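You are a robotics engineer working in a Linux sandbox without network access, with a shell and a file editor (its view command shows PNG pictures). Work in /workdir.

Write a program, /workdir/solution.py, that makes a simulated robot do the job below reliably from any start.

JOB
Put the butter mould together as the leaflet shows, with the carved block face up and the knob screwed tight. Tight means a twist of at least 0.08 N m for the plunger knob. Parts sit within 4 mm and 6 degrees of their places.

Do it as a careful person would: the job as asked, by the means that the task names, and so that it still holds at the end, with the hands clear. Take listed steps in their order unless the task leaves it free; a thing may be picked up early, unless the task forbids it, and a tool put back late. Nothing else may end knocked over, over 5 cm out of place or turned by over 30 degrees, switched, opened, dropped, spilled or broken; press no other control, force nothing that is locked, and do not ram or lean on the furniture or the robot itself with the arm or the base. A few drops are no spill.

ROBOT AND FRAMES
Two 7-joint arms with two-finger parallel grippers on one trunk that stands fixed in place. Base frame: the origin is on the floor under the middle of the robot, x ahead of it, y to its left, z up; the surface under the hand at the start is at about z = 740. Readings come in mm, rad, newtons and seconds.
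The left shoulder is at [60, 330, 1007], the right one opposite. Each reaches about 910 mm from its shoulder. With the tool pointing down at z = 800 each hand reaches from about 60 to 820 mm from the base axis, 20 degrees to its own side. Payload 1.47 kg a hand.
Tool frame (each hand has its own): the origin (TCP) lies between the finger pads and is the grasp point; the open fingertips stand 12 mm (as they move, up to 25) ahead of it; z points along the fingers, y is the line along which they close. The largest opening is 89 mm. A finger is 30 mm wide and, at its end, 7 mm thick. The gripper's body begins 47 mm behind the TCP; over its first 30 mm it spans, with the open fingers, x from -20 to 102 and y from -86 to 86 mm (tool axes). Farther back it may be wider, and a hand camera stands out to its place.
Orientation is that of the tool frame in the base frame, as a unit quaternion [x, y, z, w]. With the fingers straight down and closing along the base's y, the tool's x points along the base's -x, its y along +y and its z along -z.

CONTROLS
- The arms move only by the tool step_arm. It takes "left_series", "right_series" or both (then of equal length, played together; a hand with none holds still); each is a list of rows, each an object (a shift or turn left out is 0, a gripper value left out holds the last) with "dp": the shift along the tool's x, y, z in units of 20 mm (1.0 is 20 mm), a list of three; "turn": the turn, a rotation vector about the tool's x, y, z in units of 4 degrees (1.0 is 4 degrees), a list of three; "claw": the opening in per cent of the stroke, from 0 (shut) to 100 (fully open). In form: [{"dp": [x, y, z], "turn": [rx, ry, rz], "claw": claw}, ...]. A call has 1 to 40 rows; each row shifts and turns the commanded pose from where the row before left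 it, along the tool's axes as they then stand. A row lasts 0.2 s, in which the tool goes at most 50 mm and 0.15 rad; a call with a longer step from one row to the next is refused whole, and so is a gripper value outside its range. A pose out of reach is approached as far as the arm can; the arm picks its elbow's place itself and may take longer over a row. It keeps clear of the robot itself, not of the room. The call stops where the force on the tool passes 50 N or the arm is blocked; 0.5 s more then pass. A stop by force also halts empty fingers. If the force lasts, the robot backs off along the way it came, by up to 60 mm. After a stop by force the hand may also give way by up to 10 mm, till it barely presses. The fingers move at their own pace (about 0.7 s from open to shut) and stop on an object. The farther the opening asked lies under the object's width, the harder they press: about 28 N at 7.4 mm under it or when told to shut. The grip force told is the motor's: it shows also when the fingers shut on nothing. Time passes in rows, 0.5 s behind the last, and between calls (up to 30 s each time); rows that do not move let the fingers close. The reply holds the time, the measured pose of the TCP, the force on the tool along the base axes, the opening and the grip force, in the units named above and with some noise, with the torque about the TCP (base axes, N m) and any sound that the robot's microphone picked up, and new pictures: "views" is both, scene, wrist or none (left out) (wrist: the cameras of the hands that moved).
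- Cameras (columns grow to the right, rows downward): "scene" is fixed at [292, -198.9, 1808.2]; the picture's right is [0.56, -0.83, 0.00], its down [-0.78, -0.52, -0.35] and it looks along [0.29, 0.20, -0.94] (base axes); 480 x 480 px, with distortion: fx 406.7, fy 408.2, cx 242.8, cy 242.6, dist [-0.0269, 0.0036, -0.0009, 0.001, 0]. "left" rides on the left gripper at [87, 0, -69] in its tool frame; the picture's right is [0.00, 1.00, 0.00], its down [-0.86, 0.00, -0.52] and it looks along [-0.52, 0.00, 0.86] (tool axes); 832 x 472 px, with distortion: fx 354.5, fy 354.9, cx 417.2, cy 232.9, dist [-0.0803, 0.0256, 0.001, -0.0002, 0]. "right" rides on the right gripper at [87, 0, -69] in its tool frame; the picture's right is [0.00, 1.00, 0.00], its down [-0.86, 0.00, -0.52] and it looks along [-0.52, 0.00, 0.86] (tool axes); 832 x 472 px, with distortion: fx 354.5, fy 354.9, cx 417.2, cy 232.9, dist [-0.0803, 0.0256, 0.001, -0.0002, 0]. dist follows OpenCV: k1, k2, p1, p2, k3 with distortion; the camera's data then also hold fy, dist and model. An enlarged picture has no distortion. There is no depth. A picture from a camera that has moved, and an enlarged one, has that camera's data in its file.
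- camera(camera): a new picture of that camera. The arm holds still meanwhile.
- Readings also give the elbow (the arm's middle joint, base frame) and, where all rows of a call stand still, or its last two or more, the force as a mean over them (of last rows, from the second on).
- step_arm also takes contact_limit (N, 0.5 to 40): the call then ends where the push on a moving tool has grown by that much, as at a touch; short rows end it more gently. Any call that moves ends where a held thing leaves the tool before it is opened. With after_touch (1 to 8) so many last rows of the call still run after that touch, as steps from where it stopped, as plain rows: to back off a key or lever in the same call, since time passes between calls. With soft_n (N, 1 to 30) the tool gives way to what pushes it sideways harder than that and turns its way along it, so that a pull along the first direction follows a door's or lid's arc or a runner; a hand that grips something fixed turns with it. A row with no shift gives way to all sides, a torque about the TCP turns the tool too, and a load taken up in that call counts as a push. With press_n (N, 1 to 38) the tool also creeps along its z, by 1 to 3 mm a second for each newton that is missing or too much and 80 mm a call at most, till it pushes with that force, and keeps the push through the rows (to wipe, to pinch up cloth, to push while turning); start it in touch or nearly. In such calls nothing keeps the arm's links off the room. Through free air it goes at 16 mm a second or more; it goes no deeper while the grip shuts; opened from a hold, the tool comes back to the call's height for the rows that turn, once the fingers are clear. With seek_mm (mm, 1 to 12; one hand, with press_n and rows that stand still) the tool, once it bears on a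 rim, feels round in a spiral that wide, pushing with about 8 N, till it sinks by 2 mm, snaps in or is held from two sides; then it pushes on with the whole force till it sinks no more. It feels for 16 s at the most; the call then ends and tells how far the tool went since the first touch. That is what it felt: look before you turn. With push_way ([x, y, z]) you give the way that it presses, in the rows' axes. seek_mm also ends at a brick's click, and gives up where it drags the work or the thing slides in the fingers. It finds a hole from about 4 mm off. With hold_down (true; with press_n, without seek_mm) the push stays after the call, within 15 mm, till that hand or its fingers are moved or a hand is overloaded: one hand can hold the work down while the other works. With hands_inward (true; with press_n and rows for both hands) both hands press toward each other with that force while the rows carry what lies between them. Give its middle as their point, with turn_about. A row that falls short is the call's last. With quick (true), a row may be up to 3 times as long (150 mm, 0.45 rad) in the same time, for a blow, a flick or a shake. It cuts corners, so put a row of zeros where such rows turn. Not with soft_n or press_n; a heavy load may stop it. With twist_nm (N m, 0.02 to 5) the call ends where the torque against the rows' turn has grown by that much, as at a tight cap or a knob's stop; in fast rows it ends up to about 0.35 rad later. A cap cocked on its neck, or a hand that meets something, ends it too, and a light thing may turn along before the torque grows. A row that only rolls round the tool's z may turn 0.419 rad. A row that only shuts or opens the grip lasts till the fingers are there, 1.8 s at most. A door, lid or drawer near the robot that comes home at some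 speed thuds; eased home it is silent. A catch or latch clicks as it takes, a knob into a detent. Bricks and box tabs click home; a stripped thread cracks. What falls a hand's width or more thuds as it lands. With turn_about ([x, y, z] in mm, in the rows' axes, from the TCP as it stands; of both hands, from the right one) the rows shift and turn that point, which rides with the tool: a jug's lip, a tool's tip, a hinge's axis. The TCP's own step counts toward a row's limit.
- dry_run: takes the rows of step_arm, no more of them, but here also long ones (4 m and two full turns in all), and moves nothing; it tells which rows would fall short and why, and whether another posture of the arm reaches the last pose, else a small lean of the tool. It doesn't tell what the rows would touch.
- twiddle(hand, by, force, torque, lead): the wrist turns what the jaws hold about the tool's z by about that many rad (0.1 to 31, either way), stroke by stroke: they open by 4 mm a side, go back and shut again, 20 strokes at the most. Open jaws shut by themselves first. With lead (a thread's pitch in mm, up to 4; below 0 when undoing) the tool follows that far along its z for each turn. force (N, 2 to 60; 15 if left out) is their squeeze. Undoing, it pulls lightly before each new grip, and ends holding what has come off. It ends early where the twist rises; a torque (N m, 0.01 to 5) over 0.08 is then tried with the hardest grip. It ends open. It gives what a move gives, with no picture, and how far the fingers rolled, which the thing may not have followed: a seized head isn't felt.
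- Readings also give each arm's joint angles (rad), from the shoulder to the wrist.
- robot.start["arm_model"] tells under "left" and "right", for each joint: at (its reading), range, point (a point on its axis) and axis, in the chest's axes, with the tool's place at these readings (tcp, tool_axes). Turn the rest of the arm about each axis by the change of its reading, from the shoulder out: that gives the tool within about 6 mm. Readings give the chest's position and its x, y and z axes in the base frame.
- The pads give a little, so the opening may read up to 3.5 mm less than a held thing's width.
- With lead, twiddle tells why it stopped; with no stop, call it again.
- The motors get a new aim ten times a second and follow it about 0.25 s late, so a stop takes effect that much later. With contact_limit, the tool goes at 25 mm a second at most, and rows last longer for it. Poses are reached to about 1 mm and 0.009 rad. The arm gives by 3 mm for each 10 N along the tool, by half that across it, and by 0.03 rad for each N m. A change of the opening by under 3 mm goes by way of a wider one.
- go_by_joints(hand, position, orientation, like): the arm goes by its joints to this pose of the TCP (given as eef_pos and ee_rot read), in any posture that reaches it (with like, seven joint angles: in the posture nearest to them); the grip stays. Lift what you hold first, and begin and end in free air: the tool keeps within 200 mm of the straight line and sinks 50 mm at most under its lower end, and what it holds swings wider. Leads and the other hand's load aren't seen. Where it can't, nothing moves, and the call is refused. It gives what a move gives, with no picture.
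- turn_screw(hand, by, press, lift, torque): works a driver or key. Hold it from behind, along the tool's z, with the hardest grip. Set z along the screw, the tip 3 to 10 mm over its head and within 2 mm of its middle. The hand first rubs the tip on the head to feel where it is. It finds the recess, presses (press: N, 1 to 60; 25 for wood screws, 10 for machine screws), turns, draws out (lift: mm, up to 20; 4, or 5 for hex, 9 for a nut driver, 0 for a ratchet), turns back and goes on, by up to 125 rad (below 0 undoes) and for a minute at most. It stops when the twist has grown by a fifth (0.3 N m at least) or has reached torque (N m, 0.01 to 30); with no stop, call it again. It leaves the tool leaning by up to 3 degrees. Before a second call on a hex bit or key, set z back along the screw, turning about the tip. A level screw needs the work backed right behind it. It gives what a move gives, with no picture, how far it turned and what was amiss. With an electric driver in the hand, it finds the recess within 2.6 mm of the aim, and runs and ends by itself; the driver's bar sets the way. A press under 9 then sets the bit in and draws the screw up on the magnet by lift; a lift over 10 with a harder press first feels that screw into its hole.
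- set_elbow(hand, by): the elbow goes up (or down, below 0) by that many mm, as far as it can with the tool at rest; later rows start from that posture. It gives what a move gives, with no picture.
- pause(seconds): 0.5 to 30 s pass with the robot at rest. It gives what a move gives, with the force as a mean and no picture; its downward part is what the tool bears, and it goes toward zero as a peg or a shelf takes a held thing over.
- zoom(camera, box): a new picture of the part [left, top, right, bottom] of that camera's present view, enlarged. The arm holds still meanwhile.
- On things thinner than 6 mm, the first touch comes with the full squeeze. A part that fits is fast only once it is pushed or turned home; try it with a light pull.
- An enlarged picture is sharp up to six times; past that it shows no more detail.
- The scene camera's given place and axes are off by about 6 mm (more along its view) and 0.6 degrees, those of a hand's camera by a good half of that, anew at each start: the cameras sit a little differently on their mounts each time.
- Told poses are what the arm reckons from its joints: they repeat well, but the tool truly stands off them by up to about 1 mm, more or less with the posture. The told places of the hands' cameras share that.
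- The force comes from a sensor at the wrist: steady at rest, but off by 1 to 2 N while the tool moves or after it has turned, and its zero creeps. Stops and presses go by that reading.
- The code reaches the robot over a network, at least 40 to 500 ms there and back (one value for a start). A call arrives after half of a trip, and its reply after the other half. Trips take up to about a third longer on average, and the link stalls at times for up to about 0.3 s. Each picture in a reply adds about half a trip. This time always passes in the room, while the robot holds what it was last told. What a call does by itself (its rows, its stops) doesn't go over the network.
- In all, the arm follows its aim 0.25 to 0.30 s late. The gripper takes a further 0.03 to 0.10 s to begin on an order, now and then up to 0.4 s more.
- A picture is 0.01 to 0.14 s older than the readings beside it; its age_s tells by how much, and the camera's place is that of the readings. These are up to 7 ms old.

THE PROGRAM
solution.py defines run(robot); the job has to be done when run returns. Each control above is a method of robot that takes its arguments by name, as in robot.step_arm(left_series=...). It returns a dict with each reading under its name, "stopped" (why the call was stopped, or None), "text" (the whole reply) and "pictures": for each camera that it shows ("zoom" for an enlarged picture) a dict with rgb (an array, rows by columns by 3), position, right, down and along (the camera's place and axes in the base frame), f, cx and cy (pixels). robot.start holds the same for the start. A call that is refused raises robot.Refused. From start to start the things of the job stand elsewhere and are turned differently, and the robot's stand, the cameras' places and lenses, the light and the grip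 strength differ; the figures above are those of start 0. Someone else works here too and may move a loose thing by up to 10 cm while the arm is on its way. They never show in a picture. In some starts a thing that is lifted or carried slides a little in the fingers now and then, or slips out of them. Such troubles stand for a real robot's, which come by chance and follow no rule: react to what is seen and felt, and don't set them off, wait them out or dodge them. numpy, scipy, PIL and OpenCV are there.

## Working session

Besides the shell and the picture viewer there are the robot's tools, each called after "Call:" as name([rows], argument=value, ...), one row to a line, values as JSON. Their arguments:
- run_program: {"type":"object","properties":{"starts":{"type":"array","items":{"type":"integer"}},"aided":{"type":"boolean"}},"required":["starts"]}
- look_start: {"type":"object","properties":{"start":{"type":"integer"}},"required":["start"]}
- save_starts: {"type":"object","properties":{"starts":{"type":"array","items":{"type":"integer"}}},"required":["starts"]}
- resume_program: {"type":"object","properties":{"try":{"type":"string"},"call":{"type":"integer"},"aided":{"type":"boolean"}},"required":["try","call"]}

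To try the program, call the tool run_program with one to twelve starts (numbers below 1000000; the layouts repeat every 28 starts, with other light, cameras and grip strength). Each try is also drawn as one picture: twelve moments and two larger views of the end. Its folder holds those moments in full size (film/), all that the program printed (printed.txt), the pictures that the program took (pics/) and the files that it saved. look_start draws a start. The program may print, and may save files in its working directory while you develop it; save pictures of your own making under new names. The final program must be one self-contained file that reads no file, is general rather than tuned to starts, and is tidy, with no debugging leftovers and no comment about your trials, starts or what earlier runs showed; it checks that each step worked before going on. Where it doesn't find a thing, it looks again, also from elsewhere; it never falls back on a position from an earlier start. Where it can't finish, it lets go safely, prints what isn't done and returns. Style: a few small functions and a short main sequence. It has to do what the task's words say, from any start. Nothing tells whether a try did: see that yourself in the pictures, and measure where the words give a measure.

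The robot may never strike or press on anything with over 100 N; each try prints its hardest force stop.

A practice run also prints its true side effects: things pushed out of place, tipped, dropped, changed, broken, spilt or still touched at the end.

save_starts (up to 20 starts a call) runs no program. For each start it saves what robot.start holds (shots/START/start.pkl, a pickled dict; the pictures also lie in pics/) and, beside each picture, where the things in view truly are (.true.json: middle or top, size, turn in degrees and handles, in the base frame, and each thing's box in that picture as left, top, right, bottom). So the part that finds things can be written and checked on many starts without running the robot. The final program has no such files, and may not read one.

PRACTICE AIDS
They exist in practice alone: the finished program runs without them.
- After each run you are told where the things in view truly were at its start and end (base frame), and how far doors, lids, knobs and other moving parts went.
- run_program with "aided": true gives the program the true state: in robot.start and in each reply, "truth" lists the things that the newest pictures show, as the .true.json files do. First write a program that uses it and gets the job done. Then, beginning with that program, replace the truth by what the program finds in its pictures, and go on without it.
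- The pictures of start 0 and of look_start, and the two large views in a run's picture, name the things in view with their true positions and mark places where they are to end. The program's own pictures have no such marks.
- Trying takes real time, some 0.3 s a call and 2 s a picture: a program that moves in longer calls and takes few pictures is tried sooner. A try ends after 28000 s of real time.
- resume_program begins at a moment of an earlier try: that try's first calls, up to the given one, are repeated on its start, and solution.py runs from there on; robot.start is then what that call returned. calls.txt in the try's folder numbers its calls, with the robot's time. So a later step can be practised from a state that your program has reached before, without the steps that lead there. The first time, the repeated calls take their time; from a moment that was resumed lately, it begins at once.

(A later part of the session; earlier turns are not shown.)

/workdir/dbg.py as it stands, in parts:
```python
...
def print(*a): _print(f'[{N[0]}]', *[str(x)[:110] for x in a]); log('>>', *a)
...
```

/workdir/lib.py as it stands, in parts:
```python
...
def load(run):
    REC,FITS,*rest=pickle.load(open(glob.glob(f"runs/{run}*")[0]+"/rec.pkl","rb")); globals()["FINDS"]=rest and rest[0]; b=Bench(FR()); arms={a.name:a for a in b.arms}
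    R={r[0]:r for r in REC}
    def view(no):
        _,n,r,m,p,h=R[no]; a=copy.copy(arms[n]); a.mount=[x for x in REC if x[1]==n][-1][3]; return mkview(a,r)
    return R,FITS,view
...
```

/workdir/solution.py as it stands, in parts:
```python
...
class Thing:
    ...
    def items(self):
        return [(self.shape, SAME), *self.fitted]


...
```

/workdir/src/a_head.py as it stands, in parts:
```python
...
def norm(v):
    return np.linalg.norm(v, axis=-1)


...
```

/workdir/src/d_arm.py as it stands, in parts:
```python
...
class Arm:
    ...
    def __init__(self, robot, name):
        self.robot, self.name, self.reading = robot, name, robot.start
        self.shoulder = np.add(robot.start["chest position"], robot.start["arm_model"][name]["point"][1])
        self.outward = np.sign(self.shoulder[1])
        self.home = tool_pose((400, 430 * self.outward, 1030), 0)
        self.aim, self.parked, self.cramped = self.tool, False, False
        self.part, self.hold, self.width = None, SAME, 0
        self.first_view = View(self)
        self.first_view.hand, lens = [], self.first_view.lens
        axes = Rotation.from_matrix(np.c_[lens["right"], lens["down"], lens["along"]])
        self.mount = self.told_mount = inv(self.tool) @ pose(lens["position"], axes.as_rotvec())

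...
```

View /workdir/runs/032_start34/film.png

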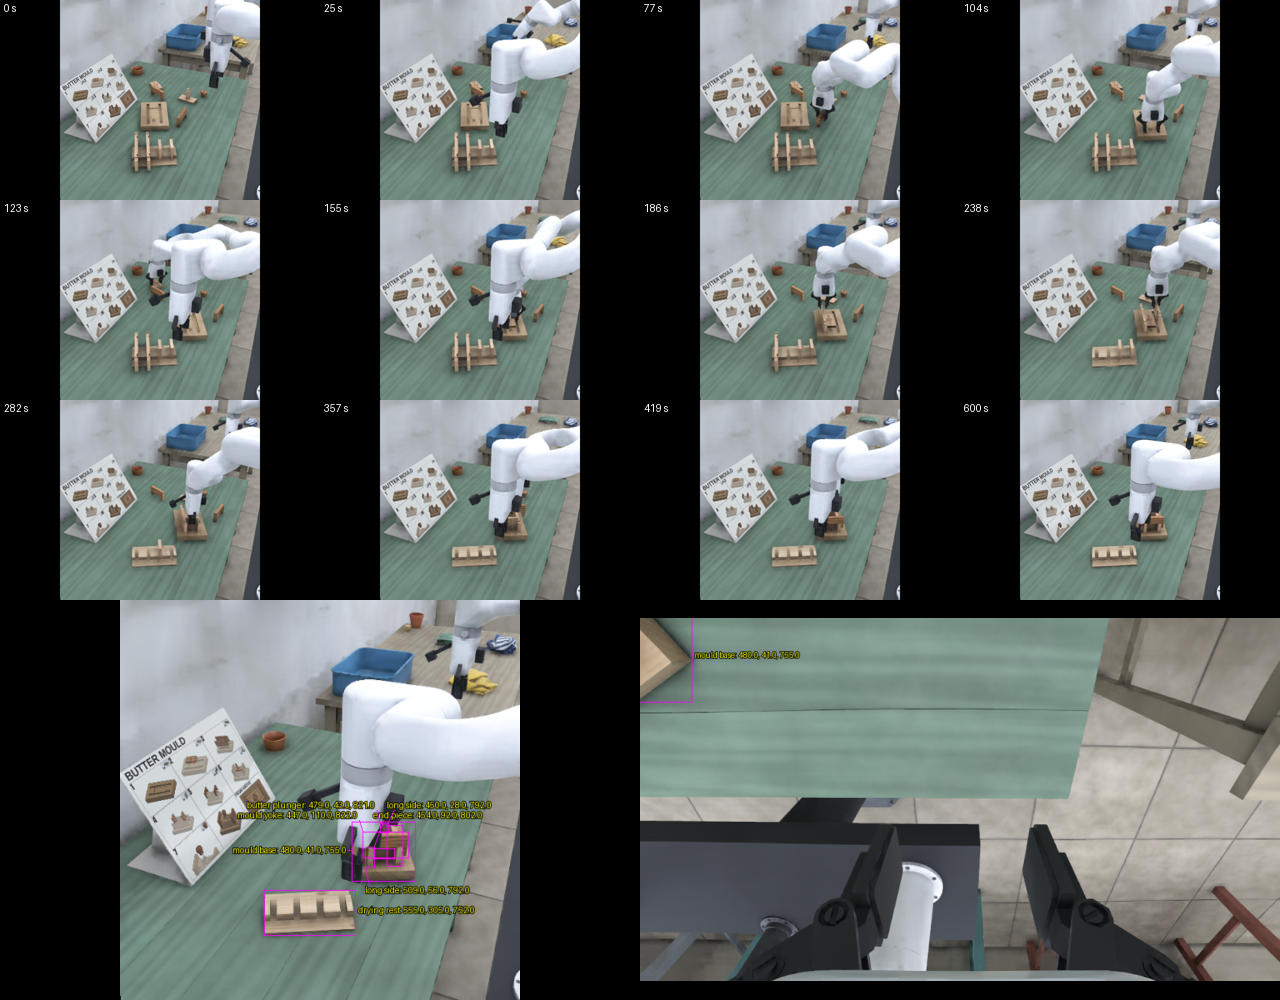

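```bash
cd /workdir && ls runs/032_start34 runs/032_start34/film; ls runs/032_start34/pics | head -80 | tr '\n' ' '; head -50 runs/032_start34/calls.txt | cut -c1-200; cat sheet.py
```

```text
runs/032_start34:
calls.txt
film
film.png
pics
printed.txt
solution.py

runs/032_start34/film:
00_0s.png
01_25s.png
02_77s.png
03_104s.png
04_123s.png
05_155s.png
06_186s.png
07_238s.png
08_282s.png
09_357s.png
10_419s.png
11_600s.png
000_left.json 000_left.png 000_right.json 000_right.png 000_scene.json 000_scene.png 005_left.json 005_left.png 008_left.json 008_left.png 010_left.json 010_left.png 013_left.json 013_left.png 017_right.json 017_right.png 019_right.json 019_right.png 022_right.json 022_right.png 024_right.json 024_right.png 029_left.json 029_left.png 033_left.json 033_left.png 037_left.json 037_left.png 046_left.json 046_left.png 050_left.json 050_left.png 055_left.json 055_left.png 061_right.json 061_right.png 064_right.json 064_right.png 068_right.json 068_right.png 075_right.json 075_right.png 079_right.json 079_right.png 083_right.json 083_right.png 085_right.json 085_right.png 093_right.json 093_right.png 099_left.json 099_left.png 102_left.json 102_left.png 106_left.json 106_left.png 108_left.json 108_left.png 114_left.json 114_left.png 118_left.json 118_left.png 122_left.json 122_left.png 128_left.json 128_left.png 130_left.json 130_left.png 132_left.json 132_left.png 134_left.json 134_left.png 137_left.json 137_left.png 140_left.json 140_left.png 145_left.json 145_left.png 147_left.json 147_left.png 1 3.4 s go_by_joints
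2 6.9 s go_by_joints
3 8.9 s step_arm
4 9.0 s camera
5 12.5 s step_arm
6 12.5 s camera
7 16.4 s step_arm
8 16.5 s camera
9 19.2 s step_arm
10 19.2 s camera
11 23.2 s step_arm
12 25.2 s step_arm
13 25.3 s camera
14 28.8 s step_arm
15 28.8 s camera
16 32.7 s step_arm
17 32.8 s camera
18 35.5 s step_arm
19 35.5 s camera
20 69.3 s step_arm
21 72.9 s step_arm
22 74.1 s step_arm
23 74.2 s camera
24 77.0 s step_arm
25 78.2 s step_arm
26 78.2 s camera
27 79.4 s step_arm
28 82.8 s step_arm
29 82.8 s camera
30 84.4 s step_arm
31 86.4 s step_arm
32 87.6 s step_arm
33 89.2 s step_arm
34 90.4 s step_arm
35 93.2 s step_arm
36 94.2 s step_arm
37 94.2 s camera
38 96.9 s step_arm
39 98.2 s step_arm
40 98.2 s camera
41 104.1 s step_arm
42 105.3 s step_arm
43 106.9 s step_arm
44 106.9 s camera
45 109.7 s step_arm
46 112.4 s step_arm
47 116.9 s step_arm
48 116.9 s camera
49 120.6 s step_arm
50 122.1 s step_arm
import sys,cv2,numpy as np
def sheet(files,out,cols=3,w=660,label=True):
    I=[]
    for f in files:
        i=cv2.imread(f) if isinstance(f,str) else f
        h=int(round(i.shape[0]*w/i.shape[1])); i=cv2.resize(i,(w,h),interpolation=cv2.INTER_AREA)
        if label and isinstance(f,str): cv2.putText(i,f.split('/')[-1],(5,15),0,0.5,(0,255,255),1)
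        I.append(i)
    H=max(i.shape[0] for i in I)
    I=[np.vstack([i,np.zeros((H-i.shape[0],w,3),np.uint8)]) for i in I]
    while len(I)%cols: I.append(np.zeros_like(I[0]))
    cv2.imwrite(out,np.vstack([np.hstack(I[k:k+cols]) for k in range(0,len(I),cols)]))
if __name__=='__main__':
    sheet(sys.argv[4:],sys.argv[1],int(sys.argv[2]),int(sys.argv[3]))
```

```bash
cd /workdir && cat runs/032_start34/pics/093_right.json | head -c 600; echo; cat > chk.py <<'EOF'
import sys,glob,json,cv2,numpy as np
# chk.py RUN:x:y ...  -> v/a.png : crops of the mould through the job, last one = final look
rows=[]
for a in sys.argv[1:]:
    run,x,y=a.split(':'); P=np.array([float(x),float(y),782.]); C=[]
    for f in sorted(glob.glob(f'runs/{run}/pics/*.png')):
        if f.split('/')[-1].startswith('000'): continue
        j=json.load(open(f[:-4]+'.json')); d=P-np.array(j['position'])
        z=d@j['along']; u=j['f']*(d@j['right'])/z+j['cx']; v=j['f']*(d@j['down'])/z+j['cy']
        if z>0 and np.linalg.norm(d)<330 and 150<u<680 and 60<v<430: C.append((f,u,v,z,-d[2]/np.linalg.norm(d),np.hypot(*d[:2])))
    n=len(C); pick=[C[int(q*(n-1))] for q in (0.2,0.3,0.42,0.55,0.68)]+[C[-1]]
    row=[]
    for f,u,v,z,_,_ in pick:
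        im=cv2.imread(f); s=int(355*95/z); im=cv2.copyMakeBorder(im,400,400,400,400,0)
        c=cv2.resize(im[int(v)+400-s-(s//3 if f==C[-1][0] else 0):int(v)+400+s-(s//3 if f==C[-1][0] else 0),int(u)+400-s:int(u)+400+s],(250,250),interpolation=cv2.INTER_AREA)
        cv2.putText(c,run[4:]+' '+f.split('/')[-1][:3],(3,14),0,0.5,(0,255,255),1); row.append(c)
    rows.append(np.hstack(row))
cv2.imwrite('v/a.png',np.vstack(rows))
EOF
python3 chk.py 032_start33:559:19 032_start34:480:41 032_start39:540:20 032_start42:401:119
```

```text
{"position": [440.7, 121.1, 906.4], "right": [0.8967, 0.4425, 0.0087], "down": [0.3747, -0.7696, 0.5171], "along": [0.2355, -0.4604, -0.856], "f": 354.5, "cx": 417.2, "cy": 232.9, "fy": 354.9, "dist": [-0.0803, 0.0256, 0.001, -0.0002, 0], "model": "radial", "age_s": 0.032}
```

View /workdir/v/a.png

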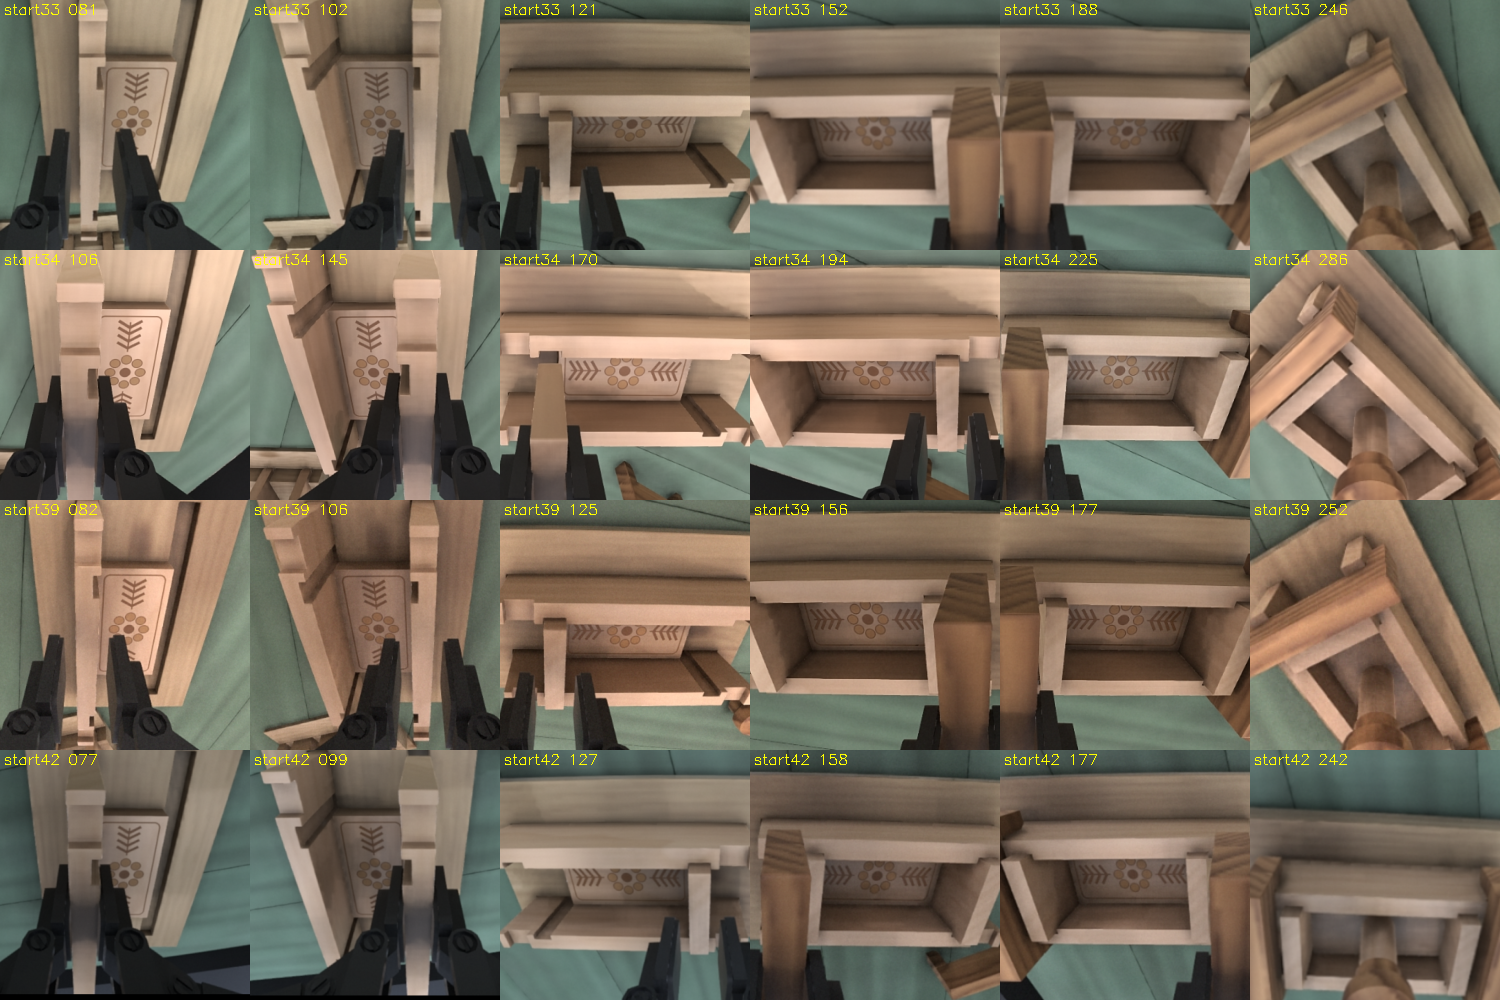

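Call:
run_program(starts=[44,45,47,48,49,53,55,50])

```text
start 44: the program ran to its end; ended at 554 s after 219 calls; force stops 0; side effects: none; picture: runs/033_start44/film.png
truly, at the start (base frame, mm): mould base middle [612.0, 52.0, 755.0], turned 77.0 degrees; carved block middle [514.0, -294.0, 748.0], turned -84.0 degrees; long side middle [563.0, 321.0, 776.0], turned 83.0 degrees; end piece middle [463.0, 333.0, 778.0], turned -97.0 degrees; mould yoke middle [504.0, -172.0, 769.0], turned -63.0 degrees; long side middle [612.0, 315.0, 776.0], turned 83.0 degrees; end piece middle [513.0, 327.0, 778.0], turned -97.0 degrees; mould yoke middle [723.0, -268.0, 769.0], turned -139.0 degrees; butter plunger middle [601.0, -165.0, 779.0], turned -77.0 degrees; plunger knob middle [816.0, -129.0, 759.0], turned 164.0 degrees; drying rest middle [538.0, 324.0, 752.0], turned -97.0 degrees; leaflet middle [867.0, 153.0, 873.0], turned -89.0 degrees
truly, at the end (base frame, mm): mould base middle [500.0, 22.0, 755.0], turned 106.0 degrees; long side middle [469.0, 13.0, 792.0], turned -74.0 degrees; end piece middle [484.0, 76.0, 802.0], turned -164.0 degrees; mould yoke middle [479.0, 95.0, 822.0], turned 16.0 degrees; long side middle [532.0, 31.0, 792.0], turned 106.0 degrees; end piece middle [515.0, -32.0, 802.0], turned -164.0 degrees; mould yoke middle [521.0, -51.0, 822.0], turned -164.0 degrees; butter plunger middle [500.0, 22.0, 821.0], turned -74.0 degrees; plunger knob middle [500.0, 22.0, 869.0], turned -101.0 degrees; drying rest middle [538.0, 324.0, 752.0], turned -97.0 degrees
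The mould is together, and the knob is tight.

start 45: the program ran to its end; ended at 634 s after 225 calls; force stops 0; side effects: none; picture: runs/033_start45/film.png
truly, at the start (base frame, mm): mould base middle [406.0, 176.0, 755.0], turned -78.0 degrees; carved block middle [585.0, 25.0, 748.0], turned -75.0 degrees; long side middle [691.0, 287.0, 776.0], turned 84.0 degrees; end piece middle [591.0, 298.0, 778.0], turned -96.0 degrees; mould yoke middle [557.0, -118.0, 769.0], turned -32.0 degrees; long side middle [741.0, 282.0, 776.0], turned 84.0 degrees; end piece middle [641.0, 293.0, 778.0], turned -96.0 degrees; mould yoke middle [647.0, -291.0, 769.0], turned 117.0 degrees; butter plunger middle [819.0, -185.0, 779.0], turned -113.0 degrees; plunger knob middle [685.0, 59.0, 759.0], turned -9.0 degrees; drying rest middle [666.0, 290.0, 752.0], turned -96.0 degrees
truly, at the end (base frame, mm): mould base middle [360.0, 119.0, 755.0], turned -78.0 degrees; carved block middle [361.0, 119.0, 774.0], turned -78.0 degrees; long side middle [328.0, 113.0, 792.0], turned -78.0 degrees; end piece middle [349.0, 175.0, 802.0], turned -168.0 degrees; mould yoke middle [376.0, 45.0, 822.0], turned 12.0 degrees; long side middle [392.0, 126.0, 792.0], turned 102.0 degrees; end piece middle [371.0, 64.0, 802.0], turned -168.0 degrees; mould yoke middle [345.0, 194.0, 822.0], turned -168.0 degrees; butter plunger middle [360.0, 120.0, 821.0], turned -77.0 degrees; plunger knob middle [360.0, 120.0, 869.0], turned 68.0 degrees; drying rest middle [666.0, 290.0, 752.0], turned -96.0 degrees
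The mould is together, and the knob is tight.

start 47: the program ran to its end; ended at 747 s after 319 calls; force stops 0; side effects: none; picture: runs/033_start47/film.png
truly, at the start (base frame, mm): mould base middle [659.0, 112.0, 755.0], turned -177.0 degrees; carved block middle [515.0, -93.0, 748.0], turned -46.0 degrees; long side middle [639.0, 344.0, 776.0], turned 60.0 degrees; end piece middle [552.0, 394.0, 778.0], turned -120.0 degrees; mould yoke middle [597.0, -258.0, 769.0], turned 19.0 degrees; long side middle [682.0, 319.0, 776.0], turned 60.0 degrees; end piece middle [595.0, 369.0, 778.0], turned -120.0 degrees; mould yoke middle [606.0, -336.0, 769.0], turned 142.0 degrees; butter plunger middle [740.0, -176.0, 779.0], turned 90.0 degrees; plunger knob middle [803.0, -297.0, 759.0], turned 68.0 degrees; drying rest middle [617.0, 356.0, 752.0], turned -120.0 degrees
truly, at the end (base frame, mm): mould base middle [442.0, 61.0, 755.0], turned -176.0 degrees; long side middle [445.0, 29.0, 792.0], turned 4.0 degrees; end piece middle [386.0, 58.0, 802.0], turned 93.0 degrees; mould yoke middle [366.0, 57.0, 822.0], turned 94.0 degrees; long side middle [441.0, 94.0, 792.0], turned -176.0 degrees; end piece middle [499.0, 66.0, 802.0], turned 93.0 degrees; mould yoke middle [518.0, 66.0, 822.0], turned 93.0 degrees; butter plunger middle [442.0, 61.0, 821.0], turned -176.0 degrees; plunger knob middle [442.0, 61.0, 869.0], turned -144.0 degrees; drying rest middle [617.0, 357.0, 752.0], turned -120.0 degrees
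the block slipped out
the left arm stopped in row 1 (left hand): the held thing left the tool; the commanded pose is now the measured one
the yoke slipped out
the yoke slipped out
the knob sits askew in the fingers
The mould is together, and the knob is tight.

start 48: the program ran to its end; ended at 575 s after 217 calls; force stops 0; side effects: none; picture: runs/033_start48/film.png
truly, at the start (base frame, mm): mould base middle [537.0, -4.0, 755.0], turned 91.0 degrees; carved block middle [598.0, -408.0, 748.0], turned -162.0 degrees; long side middle [650.0, 244.0, 776.0], turned 69.0 degrees; end piece middle [557.0, 280.0, 778.0], turned -111.0 degrees; mould yoke middle [678.0, -213.0, 769.0], turned 127.0 degrees; long side middle [697.0, 226.0, 776.0], turned 69.0 degrees; end piece middle [604.0, 262.0, 778.0], turned -111.0 degrees; mould yoke middle [470.0, -365.0, 769.0], turned 108.0 degrees; butter plunger middle [734.0, 95.0, 779.0], turned -176.0 degrees; plunger knob middle [775.0, -361.0, 759.0], turned 170.0 degrees; drying rest middle [627.0, 253.0, 752.0], turned -111.0 degrees
truly, at the end (base frame, mm): mould base middle [537.0, -4.0, 755.0], turned 91.0 degrees; long side middle [504.0, -5.0, 792.0], turned -89.0 degrees; end piece middle [535.0, 52.0, 802.0], turned -179.0 degrees; mould yoke middle [538.0, -80.0, 822.0], turned -179.0 degrees; long side middle [569.0, -4.0, 792.0], turned 91.0 degrees; end piece middle [538.0, -61.0, 802.0], turned -179.0 degrees; mould yoke middle [536.0, 71.0, 822.0], turned -179.0 degrees; butter plunger middle [536.0, -5.0, 821.0], turned 92.0 degrees; plunger knob middle [536.0, -5.0, 869.0], turned -35.0 degrees; drying rest middle [627.0, 254.0, 752.0], turned -111.0 degrees
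The mould is together, and the knob is tight.

start 49: the program ran to its end; ended at 532 s after 201 calls; force stops 0; side effects: none; picture: runs/033_start49/film.png
truly, at the start (base frame, mm): mould base middle [554.0, -7.0, 755.0], turned -78.0 degrees; carved block middle [692.0, -117.0, 748.0], turned 84.0 degrees; long side middle [661.0, 225.0, 776.0], turned 95.0 degrees; end piece middle [562.0, 216.0, 778.0], turned -85.0 degrees; mould yoke middle [683.0, -478.0, 769.0], turned 114.0 degrees; long side middle [711.0, 230.0, 776.0], turned 95.0 degrees; end piece middle [612.0, 221.0, 778.0], turned -85.0 degrees; mould yoke middle [470.0, -275.0, 769.0], turned -111.0 degrees; butter plunger middle [642.0, -342.0, 779.0], turned -27.0 degrees; plunger knob middle [760.0, -343.0, 759.0], turned -12.0 degrees; leaflet middle [940.0, -138.0, 873.0], turned -93.0 degrees
truly, at the end (base frame, mm): mould base middle [501.0, 20.0, 755.0], turned -78.0 degrees; long side middle [533.0, 26.0, 792.0], turned 102.0 degrees; end piece middle [489.0, 75.0, 802.0], turned 12.0 degrees; mould yoke middle [516.0, -54.0, 822.0], turned -168.0 degrees; long side middle [468.0, 13.0, 792.0], turned -78.0 degrees; end piece middle [513.0, -35.0, 802.0], turned 12.0 degrees; mould yoke middle [485.0, 94.0, 822.0], turned -168.0 degrees; butter plunger middle [501.0, 19.0, 821.0], turned 103.0 degrees; plunger knob middle [501.0, 19.0, 869.0], turned -155.0 degrees; drying rest middle [636.0, 223.0, 752.0], turned -85.0 degrees
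The mould is together, and the knob is tight.

start 53: the program ran to its end; ended at 499 s after 193 calls; force stops 0; side effects: none; picture: runs/033_start53/film.png
truly, at the start (base frame, mm): mould base middle [508.0, -29.0, 755.0], turned -84.0 degrees; carved block middle [641.0, -242.0, 748.0], turned -47.0 degrees; long side middle [687.0, 225.0, 776.0], turned 85.0 degrees; end piece middle [588.0, 234.0, 778.0], turned -95.0 degrees; mould yoke middle [635.0, -408.0, 769.0], turned 2.0 degrees; long side middle [737.0, 220.0, 776.0], turned 85.0 degrees; end piece middle [638.0, 229.0, 778.0], turned -95.0 degrees; mould yoke middle [746.0, -283.0, 769.0], turned 58.0 degrees; butter plunger middle [492.0, -296.0, 779.0], turned -119.0 degrees; plunger knob middle [668.0, -10.0, 759.0], turned -178.0 degrees
truly, at the end (base frame, mm): mould base middle [508.0, -29.0, 755.0], turned -84.0 degrees; carved block middle [509.0, -29.0, 774.0], turned 96.0 degrees; long side middle [541.0, -25.0, 792.0], turned 96.0 degrees; end piece middle [502.0, 28.0, 802.0], turned 6.0 degrees; mould yoke middle [500.0, 48.0, 822.0], turned 6.0 degrees; long side middle [475.0, -32.0, 792.0], turned -84.0 degrees; end piece middle [515.0, -84.0, 802.0], turned 6.0 degrees; mould yoke middle [516.0, -104.0, 822.0], turned -174.0 degrees; butter plunger middle [508.0, -29.0, 821.0], turned -82.0 degrees; plunger knob middle [508.0, -29.0, 869.0], turned -62.0 degrees; drying rest middle [662.0, 227.0, 752.0], turned -95.0 degrees
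The mould is together, and the knob is tight.

start 55: the program ran to its end; ended at 615 s after 233 calls; force stops 0; side effects: none; picture: runs/033_start55/film.png
truly, at the start (base frame, mm): mould base middle [535.0, -6.0, 755.0], turned 146.0 degrees; carved block middle [496.0, -393.0, 748.0], turned 112.0 degrees; long side middle [702.0, 219.0, 776.0], turned 88.0 degrees; end piece middle [602.0, 222.0, 778.0], turned -92.0 degrees; mould yoke middle [609.0, -200.0, 769.0], turned 99.0 degrees; long side middle [752.0, 218.0, 776.0], turned 88.0 degrees; end piece middle [652.0, 220.0, 778.0], turned -92.0 degrees; mould yoke middle [735.0, -432.0, 769.0], turned -158.0 degrees; butter plunger middle [745.0, -233.0, 779.0], turned 121.0 degrees; plunger knob middle [548.0, -250.0, 759.0], turned -142.0 degrees; drying rest middle [677.0, 220.0, 752.0], turned -92.0 degrees
truly, at the end (base frame, mm): mould base middle [481.0, 20.0, 755.0], turned 146.0 degrees; long side middle [500.0, 47.0, 792.0], turned 146.0 degrees; end piece middle [434.0, 51.0, 802.0], turned -125.0 degrees; mould yoke middle [418.0, 63.0, 822.0], turned 56.0 degrees; long side middle [463.0, -7.0, 792.0], turned -34.0 degrees; end piece middle [528.0, -11.0, 802.0], turned -124.0 degrees; mould yoke middle [545.0, -23.0, 822.0], turned -124.0 degrees; butter plunger middle [482.0, 20.0, 821.0], turned 147.0 degrees; plunger knob middle [482.0, 20.0, 869.0], turned -7.0 degrees; drying rest middle [677.0, 220.0, 752.0], turned -91.0 degrees
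the knob sits askew in the fingers
The mould is together, and the knob is tight.

start 50: the program ran to its end; ended at 601 s after 252 calls; force stops 0; side effects: none; picture: runs/033_start50/film.png
truly, at the start (base frame, mm): mould base middle [626.0, -9.0, 755.0], turned 61.0 degrees; carved block middle [840.0, 21.0, 748.0], turned -27.0 degrees; long side middle [701.0, 247.0, 776.0], turned 54.0 degrees; end piece middle [620.0, 306.0, 778.0], turned -126.0 degrees; mould yoke middle [454.0, -316.0, 769.0], turned -100.0 degrees; long side middle [741.0, 218.0, 776.0], turned 54.0 degrees; end piece middle [661.0, 277.0, 778.0], turned -126.0 degrees; mould yoke middle [827.0, -326.0, 769.0], turned 7.0 degrees; butter plunger middle [765.0, -422.0, 779.0], turned -31.0 degrees; plunger knob middle [841.0, -122.0, 759.0], turned 18.0 degrees
truly, at the end (base frame, mm): mould base middle [501.0, -19.0, 755.0], turned 75.0 degrees; carved block middle [500.0, -19.0, 774.0], turned 75.0 degrees; long side middle [469.0, -11.0, 792.0], turned -105.0 degrees; end piece middle [515.0, 35.0, 802.0], turned 165.0 degrees; mould yoke middle [520.0, 55.0, 822.0], turned 166.0 degrees; long side middle [532.0, -28.0, 792.0], turned 75.0 degrees; end piece middle [487.0, -74.0, 802.0], turned 165.0 degrees; mould yoke middle [481.0, -93.0, 822.0], turned -14.0 degrees; butter plunger middle [501.0, -19.0, 821.0], turned 75.0 degrees; plunger knob middle [501.0, -19.0, 869.0], turned 127.0 degrees; drying rest middle [681.0, 262.0, 752.0], turned -126.0 degrees
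The mould is together, and the knob is tight.
```

```bash
cd /workdir
python3 chk.py 033_start44:500:22 033_start45:360:119 033_start47:442:61 033_start48:537:-4 && cp v/a.png v/c1.png; python3 chk.py 033_start49:501:20 033_start53:508:-29 033_start55:481:20 033_start50:501:-19 && cp v/a.png v/c2.png
for r in 47 55; do echo == $r; awk '{print $1,$2,$4}' runs/033_start$r/calls.txt | tail -75 | tr '\n' ';'; echo; ls runs/033_start$r/pics/*.png | tail -22 | xargs -n1 basename | tr '\n' ' '; echo; done
```

```text
== 47
245 473.5 camera;246 475.6 step_arm;247 482.7 step_arm;248 483.9 step_arm;249 485.5 step_arm;250 485.6 camera;251 488.9 step_arm;252 492.7 step_arm;253 494.7 step_arm;254 494.8 camera;255 497.4 step_arm;256 499.4 step_arm;257 499.5 camera;258 500.5 step_arm;259 501.9 step_arm;260 502.0 camera;261 503.7 step_arm;262 506.1 step_arm;263 507.3 step_arm;264 508.9 step_arm;265 510.0 step_arm;266 510.1 camera;267 512.7 step_arm;268 514.7 step_arm;269 514.8 camera;270 516.1 step_arm;271 523.6 step_arm;272 523.7 camera;273 525.2 step_arm;274 525.3 camera;275 527.8 step_arm;276 528.9 step_arm;277 532.2 step_arm;278 532.2 camera;279 533.9 step_arm;280 536.0 step_arm;281 537.2 step_arm;282 538.9 step_arm;283 540.3 step_arm;284 544.7 step_arm;285 548.8 step_arm;286 548.9 camera;287 551.7 step_arm;288 551.9 camera;289 555.4 step_arm;290 555.5 camera;291 558.2 step_arm;292 558.3 camera;293 562.2 step_arm;294 563.0 step_arm;295 563.1 camera;296 566.0 step_arm;297 567.9 step_arm;298 568.0 camera;299 569.2 step_arm;300 573.0 step_arm;301 573.1 camera;302 574.8 step_arm;303 574.9 camera;304 577.4 step_arm;305 579.5 step_arm;306 644.6 twiddle;307 707.5 twiddle;308 731.4 twiddle;309 732.4 step_arm;310 734.0 step_arm;311 735.3 step_arm;312 735.4 camera;313 738.1 step_arm;314 738.2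 camera;315 741.0 step_arm;316 741.0 camera;317 743.8 step_arm;318 743.9 camera;319 747.2 step_arm;
280_right.png 285_right.png 289_right.png 293_right.png 296_right.png 302_right.png 305_right.png 308_right.png 311_right.png 315_right.png 323_left.png 326_left.png 328_left.png 330_left.png 333_left.png 336_left.png 339_left.png 341_left.png 352_left.png 354_left.png 356_left.png 358_left.png 
== 55
159 337.1 step_arm;160 338.7 step_arm;161 338.9 camera;162 341.7 step_arm;163 343.8 step_arm;164 343.9 camera;165 345.3 step_arm;166 351.3 step_arm;167 352.2 step_arm;168 352.4 camera;169 354.4 step_arm;170 354.6 camera;171 356.7 step_arm;172 357.7 step_arm;173 365.0 step_arm;174 366.5 step_arm;175 368.2 step_arm;176 368.4 camera;177 369.9 step_arm;178 372.6 step_arm;179 374.6 step_arm;180 374.8 camera;181 377.6 step_arm;182 379.4 step_arm;183 379.6 camera;184 381.0 step_arm;185 386.1 step_arm;186 386.3 camera;187 388.2 step_arm;188 388.4 camera;189 391.2 step_arm;190 392.5 step_arm;191 396.4 step_arm;192 396.6 camera;193 398.5 step_arm;194 400.7 step_arm;195 402.2 step_arm;196 404.0 step_arm;197 407.4 step_arm;198 407.6 camera;199 410.5 step_arm;200 410.7 camera;201 413.6 step_arm;202 413.8 camera;203 416.8 step_arm;204 417.0 camera;205 421.1 step_arm;206 422.3 step_arm;207 422.5 camera;208 425.2 step_arm;209 427.3 step_arm;210 427.5 camera;211 428.9 step_arm;212 433.2 step_arm;213 433.4 camera;214 435.3 step_arm;215 435.5 camera;216 438.1 step_arm;217 440.7 step_arm;218 504.6 twiddle;219 566.0 twiddle;220 589.2 twiddle;221 590.3 step_arm;222 592.0 step_arm;223 593.0 step_arm;224 596.7 step_arm;225 601.9 step_arm;226 602.1 camera;227 605.1 step_arm;228 605.4 camera;229 608.3 step_arm;230 608.5 camera;231 611.4 step_arm;232 611.6 camera;233 615.2 step_arm;
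190_right.png 193_right.png 198_right.png 200_right.png 206_right.png 211_right.png 214_right.png 217_right.png 219_right.png 224_right.png 230_right.png 232_right.png 235_right.png 237_right.png 240_right.png 243_right.png 246_right.png 248_right.png 263_left.png 265_left.png 267_left.png 269_left.png 
```

View /workdir/v/c1.png

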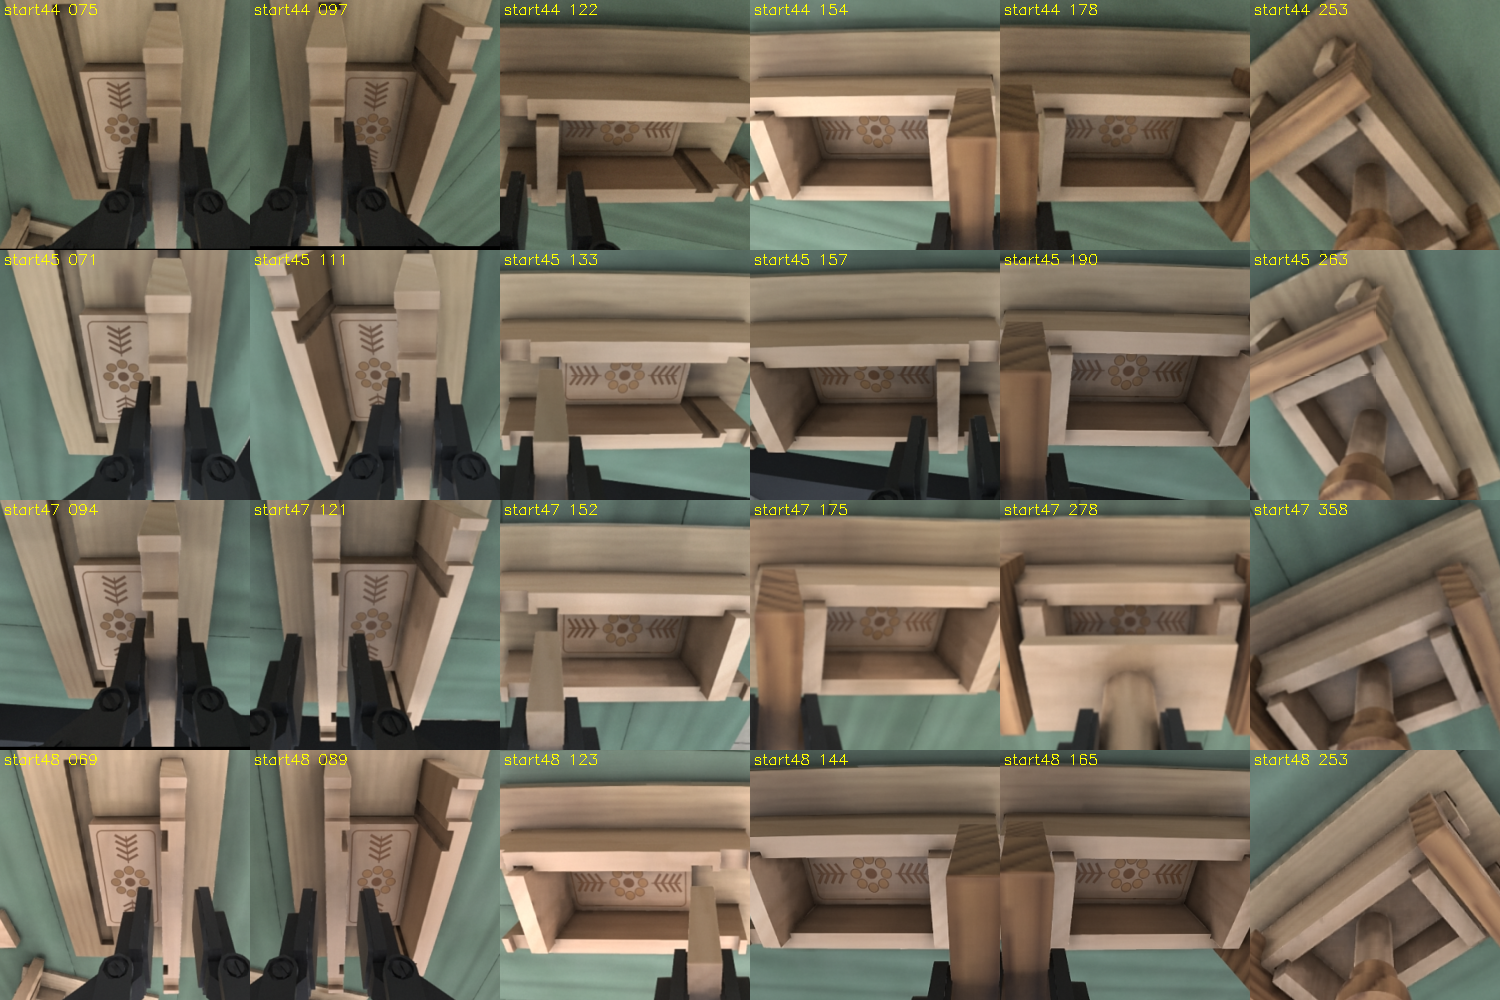

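View /workdir/v/c2.png

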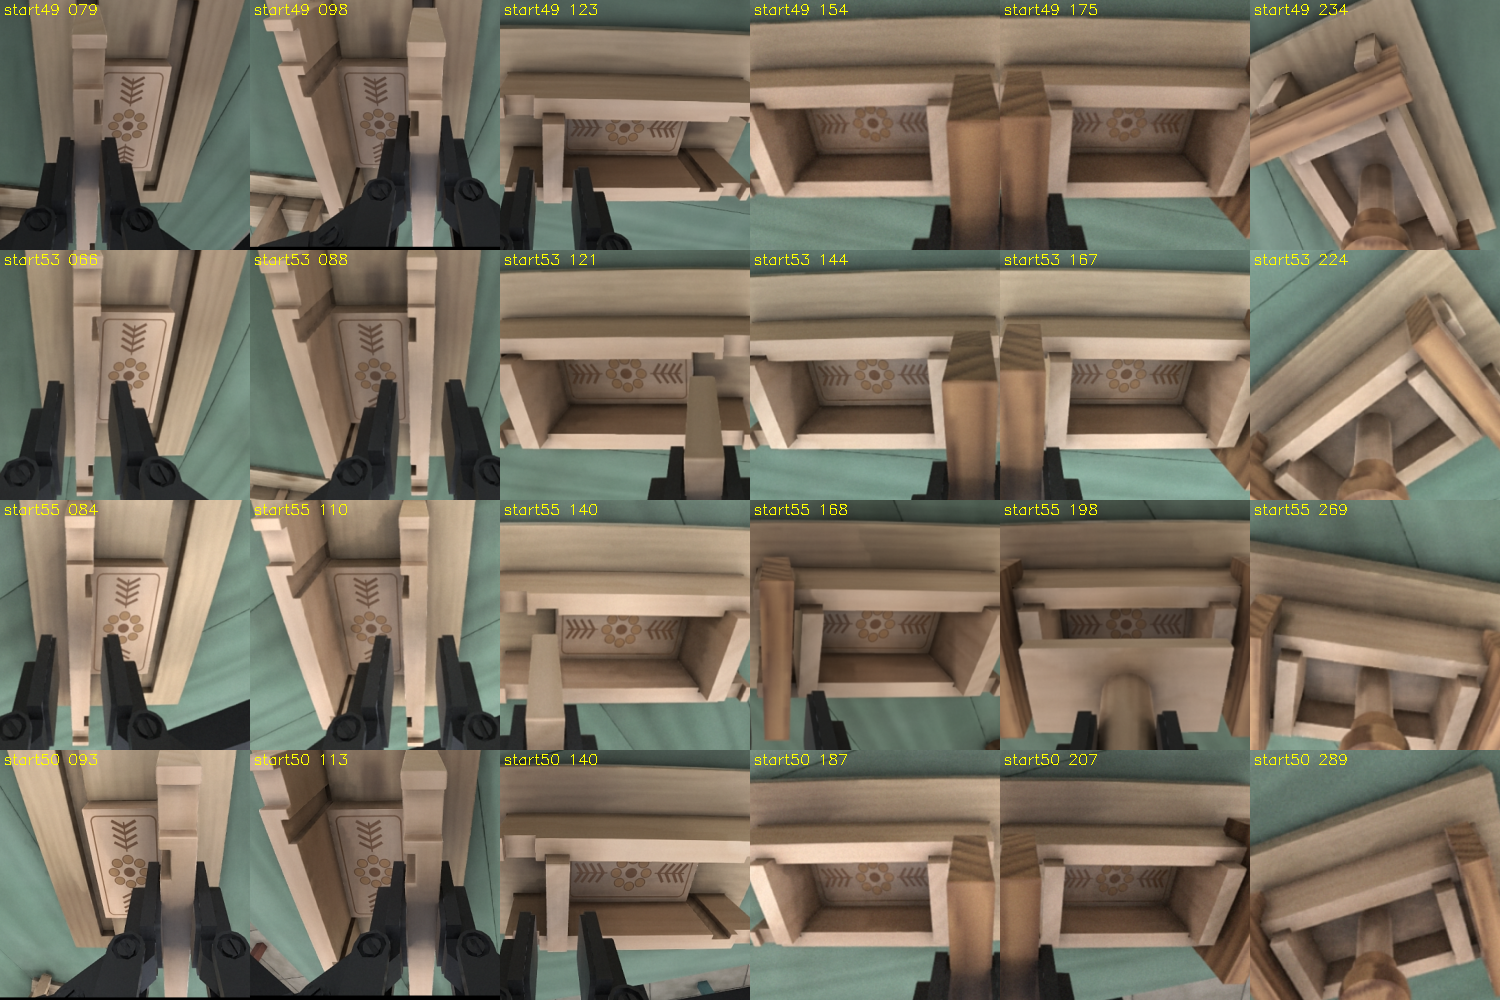

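```bash
cd /workdir && python3 - <<'EOF'
import cv2,numpy as np
rows=[]
for r,L in (('47',['305_right','308_right','311_right','339_left','341_left']),('55',['214_right','217_right','219_right','246_right','248_right'])):
    row=[]
    for n in L:
        im=cv2.imread(f'runs/033_start{r}/pics/{n}.png')[190:472,276:558].copy()
        cv2.line(im,(141,0),(141,281),(0,0,255),1); cv2.putText(im,r+' '+n,(3,14),0,0.5,(0,255,255),1); row.append(im)
    rows.append(np.hstack(row))
cv2.imwrite('v/a.png',np.vstack(rows))

E={33:[(559,19,107),(591,29,107),(528,10,-73),(542,73,17),(576,-35,17),(582,-53,-163),(537,92,-163),(559,19,108),(559,19)],
34:[(480,41,116),(509,56,116),(450,28,-64),(454,92,26),(504,-9,26),(447,110,26),(513,-27,26),(479,43,117),(479,43)],
39:[(540,20,-81),(573,25,99),(508,15,-81),(532,76,9),(549,-36,9),(529,95,-171),(552,-55,9),(540,21,98),(540,21)],
42:[(401,119,167),(408,151,167),(393,87,-13),(346,132,-103),(456,107,-103),(327,136,77),(475,103,-103),(401,119,-11),(401,119)],
44:[(500,22,106),(469,13,-74),(532,31,106),(484,76,-164),(515,-32,-164),(479,95,16),(521,-51,-164),(500,22,-74),(500,22)],
45:[(360,119,-78),(328,113,-78),(392,126,102),(349,175,-168),(371,64,-168),(376,45,12),(345,194,-168),(360,120,-77),(360,120)],
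47:[(442,61,-176),(445,29,4),(441,94,-176),(386,58,93),(499,66,93),(366,57,94),(518,66,93),(442,61,-176),(442,61)],
48:[(537,-4,91),(504,-5,-89),(569,-4,91),(535,52,-179),(538,-61,-179),(538,-80,-179),(536,71,-179),(536,-5,92),(536,-5)],
49:[(501,20,-78),(533,26,102),(468,13,-78),(489,75,12),(513,-35,12),(516,-54,-168),(485,94,-168),(501,19,103),(501,19)],
53:[(508,-29,-84),(541,-25,96),(475,-32,-84),(502,28,6),(515,-84,6),(500,48,6),(516,-104,-174),(508,-29,-82),(508,-29)],
55:[(481,20,146),(500,47,146),(463,-7,-34),(434,51,-125),(528,-11,-124),(418,63,56),(545,-23,-124),(482,20,147),(482,20)],
50:[(501,-19,75),(469,-11,-105),(532,-28,75),(515,35,165),(487,-74,165),(520,55,166),(481,-93,-14),(501,-19,75),(501,-19)]}
P=[(0,32.5,0)]*2+[(56.2,0,90)]*2+[(76.2,0,90)]*2+[(0,0,0)]*2
for k,(b,*parts) in E.items():
    c,s=np.cos(np.radians(b[2])),np.sin(np.radians(b[2])); d=[];a=[]
    for p,q in zip(parts,P):
        x,y=p[0]-b[0],p[1]-b[1]; d.append(np.hypot(abs(c*x+s*y)-q[0],abs(-s*x+c*y)-q[1]))
        if len(p)>2: a.append(abs((p[2]-b[2]-q[2]+90)%180-90))
    print(k,'worst mm',round(max(d),1),'worst deg',max(a))
EOF
cmp solution.py runs/033_start50/solution.py && cmp solution.py runs/032_start33/solution.py && echo same file; grep -c . solution.py; tail -14 solution.py
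```

```text
33 worst mm 1.1 worst deg 1
34 worst mm 2.2 worst deg 1
39 worst mm 1.0 worst deg 1
42 worst mm 1.2 worst deg 2
44 worst mm 0.8 worst deg 0
45 worst mm 1.2 worst deg 1
47 worst mm 1.4 worst deg 1
48 worst mm 1.4 worst deg 1
49 worst mm 1.2 worst deg 1
53 worst mm 1.4 worst deg 2
55 worst mm 1.0 worst deg 1
50 worst mm 0.9 worst deg 1
same file
1243
    for arm in bench.arms:
        with contextlib.suppress(Trouble):
            arm.park()


def run(robot):
    bench = Bench(robot)
    try:
        look_over(bench)
        assemble(bench)
        print("The mould is together, and the knob is tight.")
    except Trouble as trouble:
        print("Not done:", trouble)
    withdraw(bench)
```

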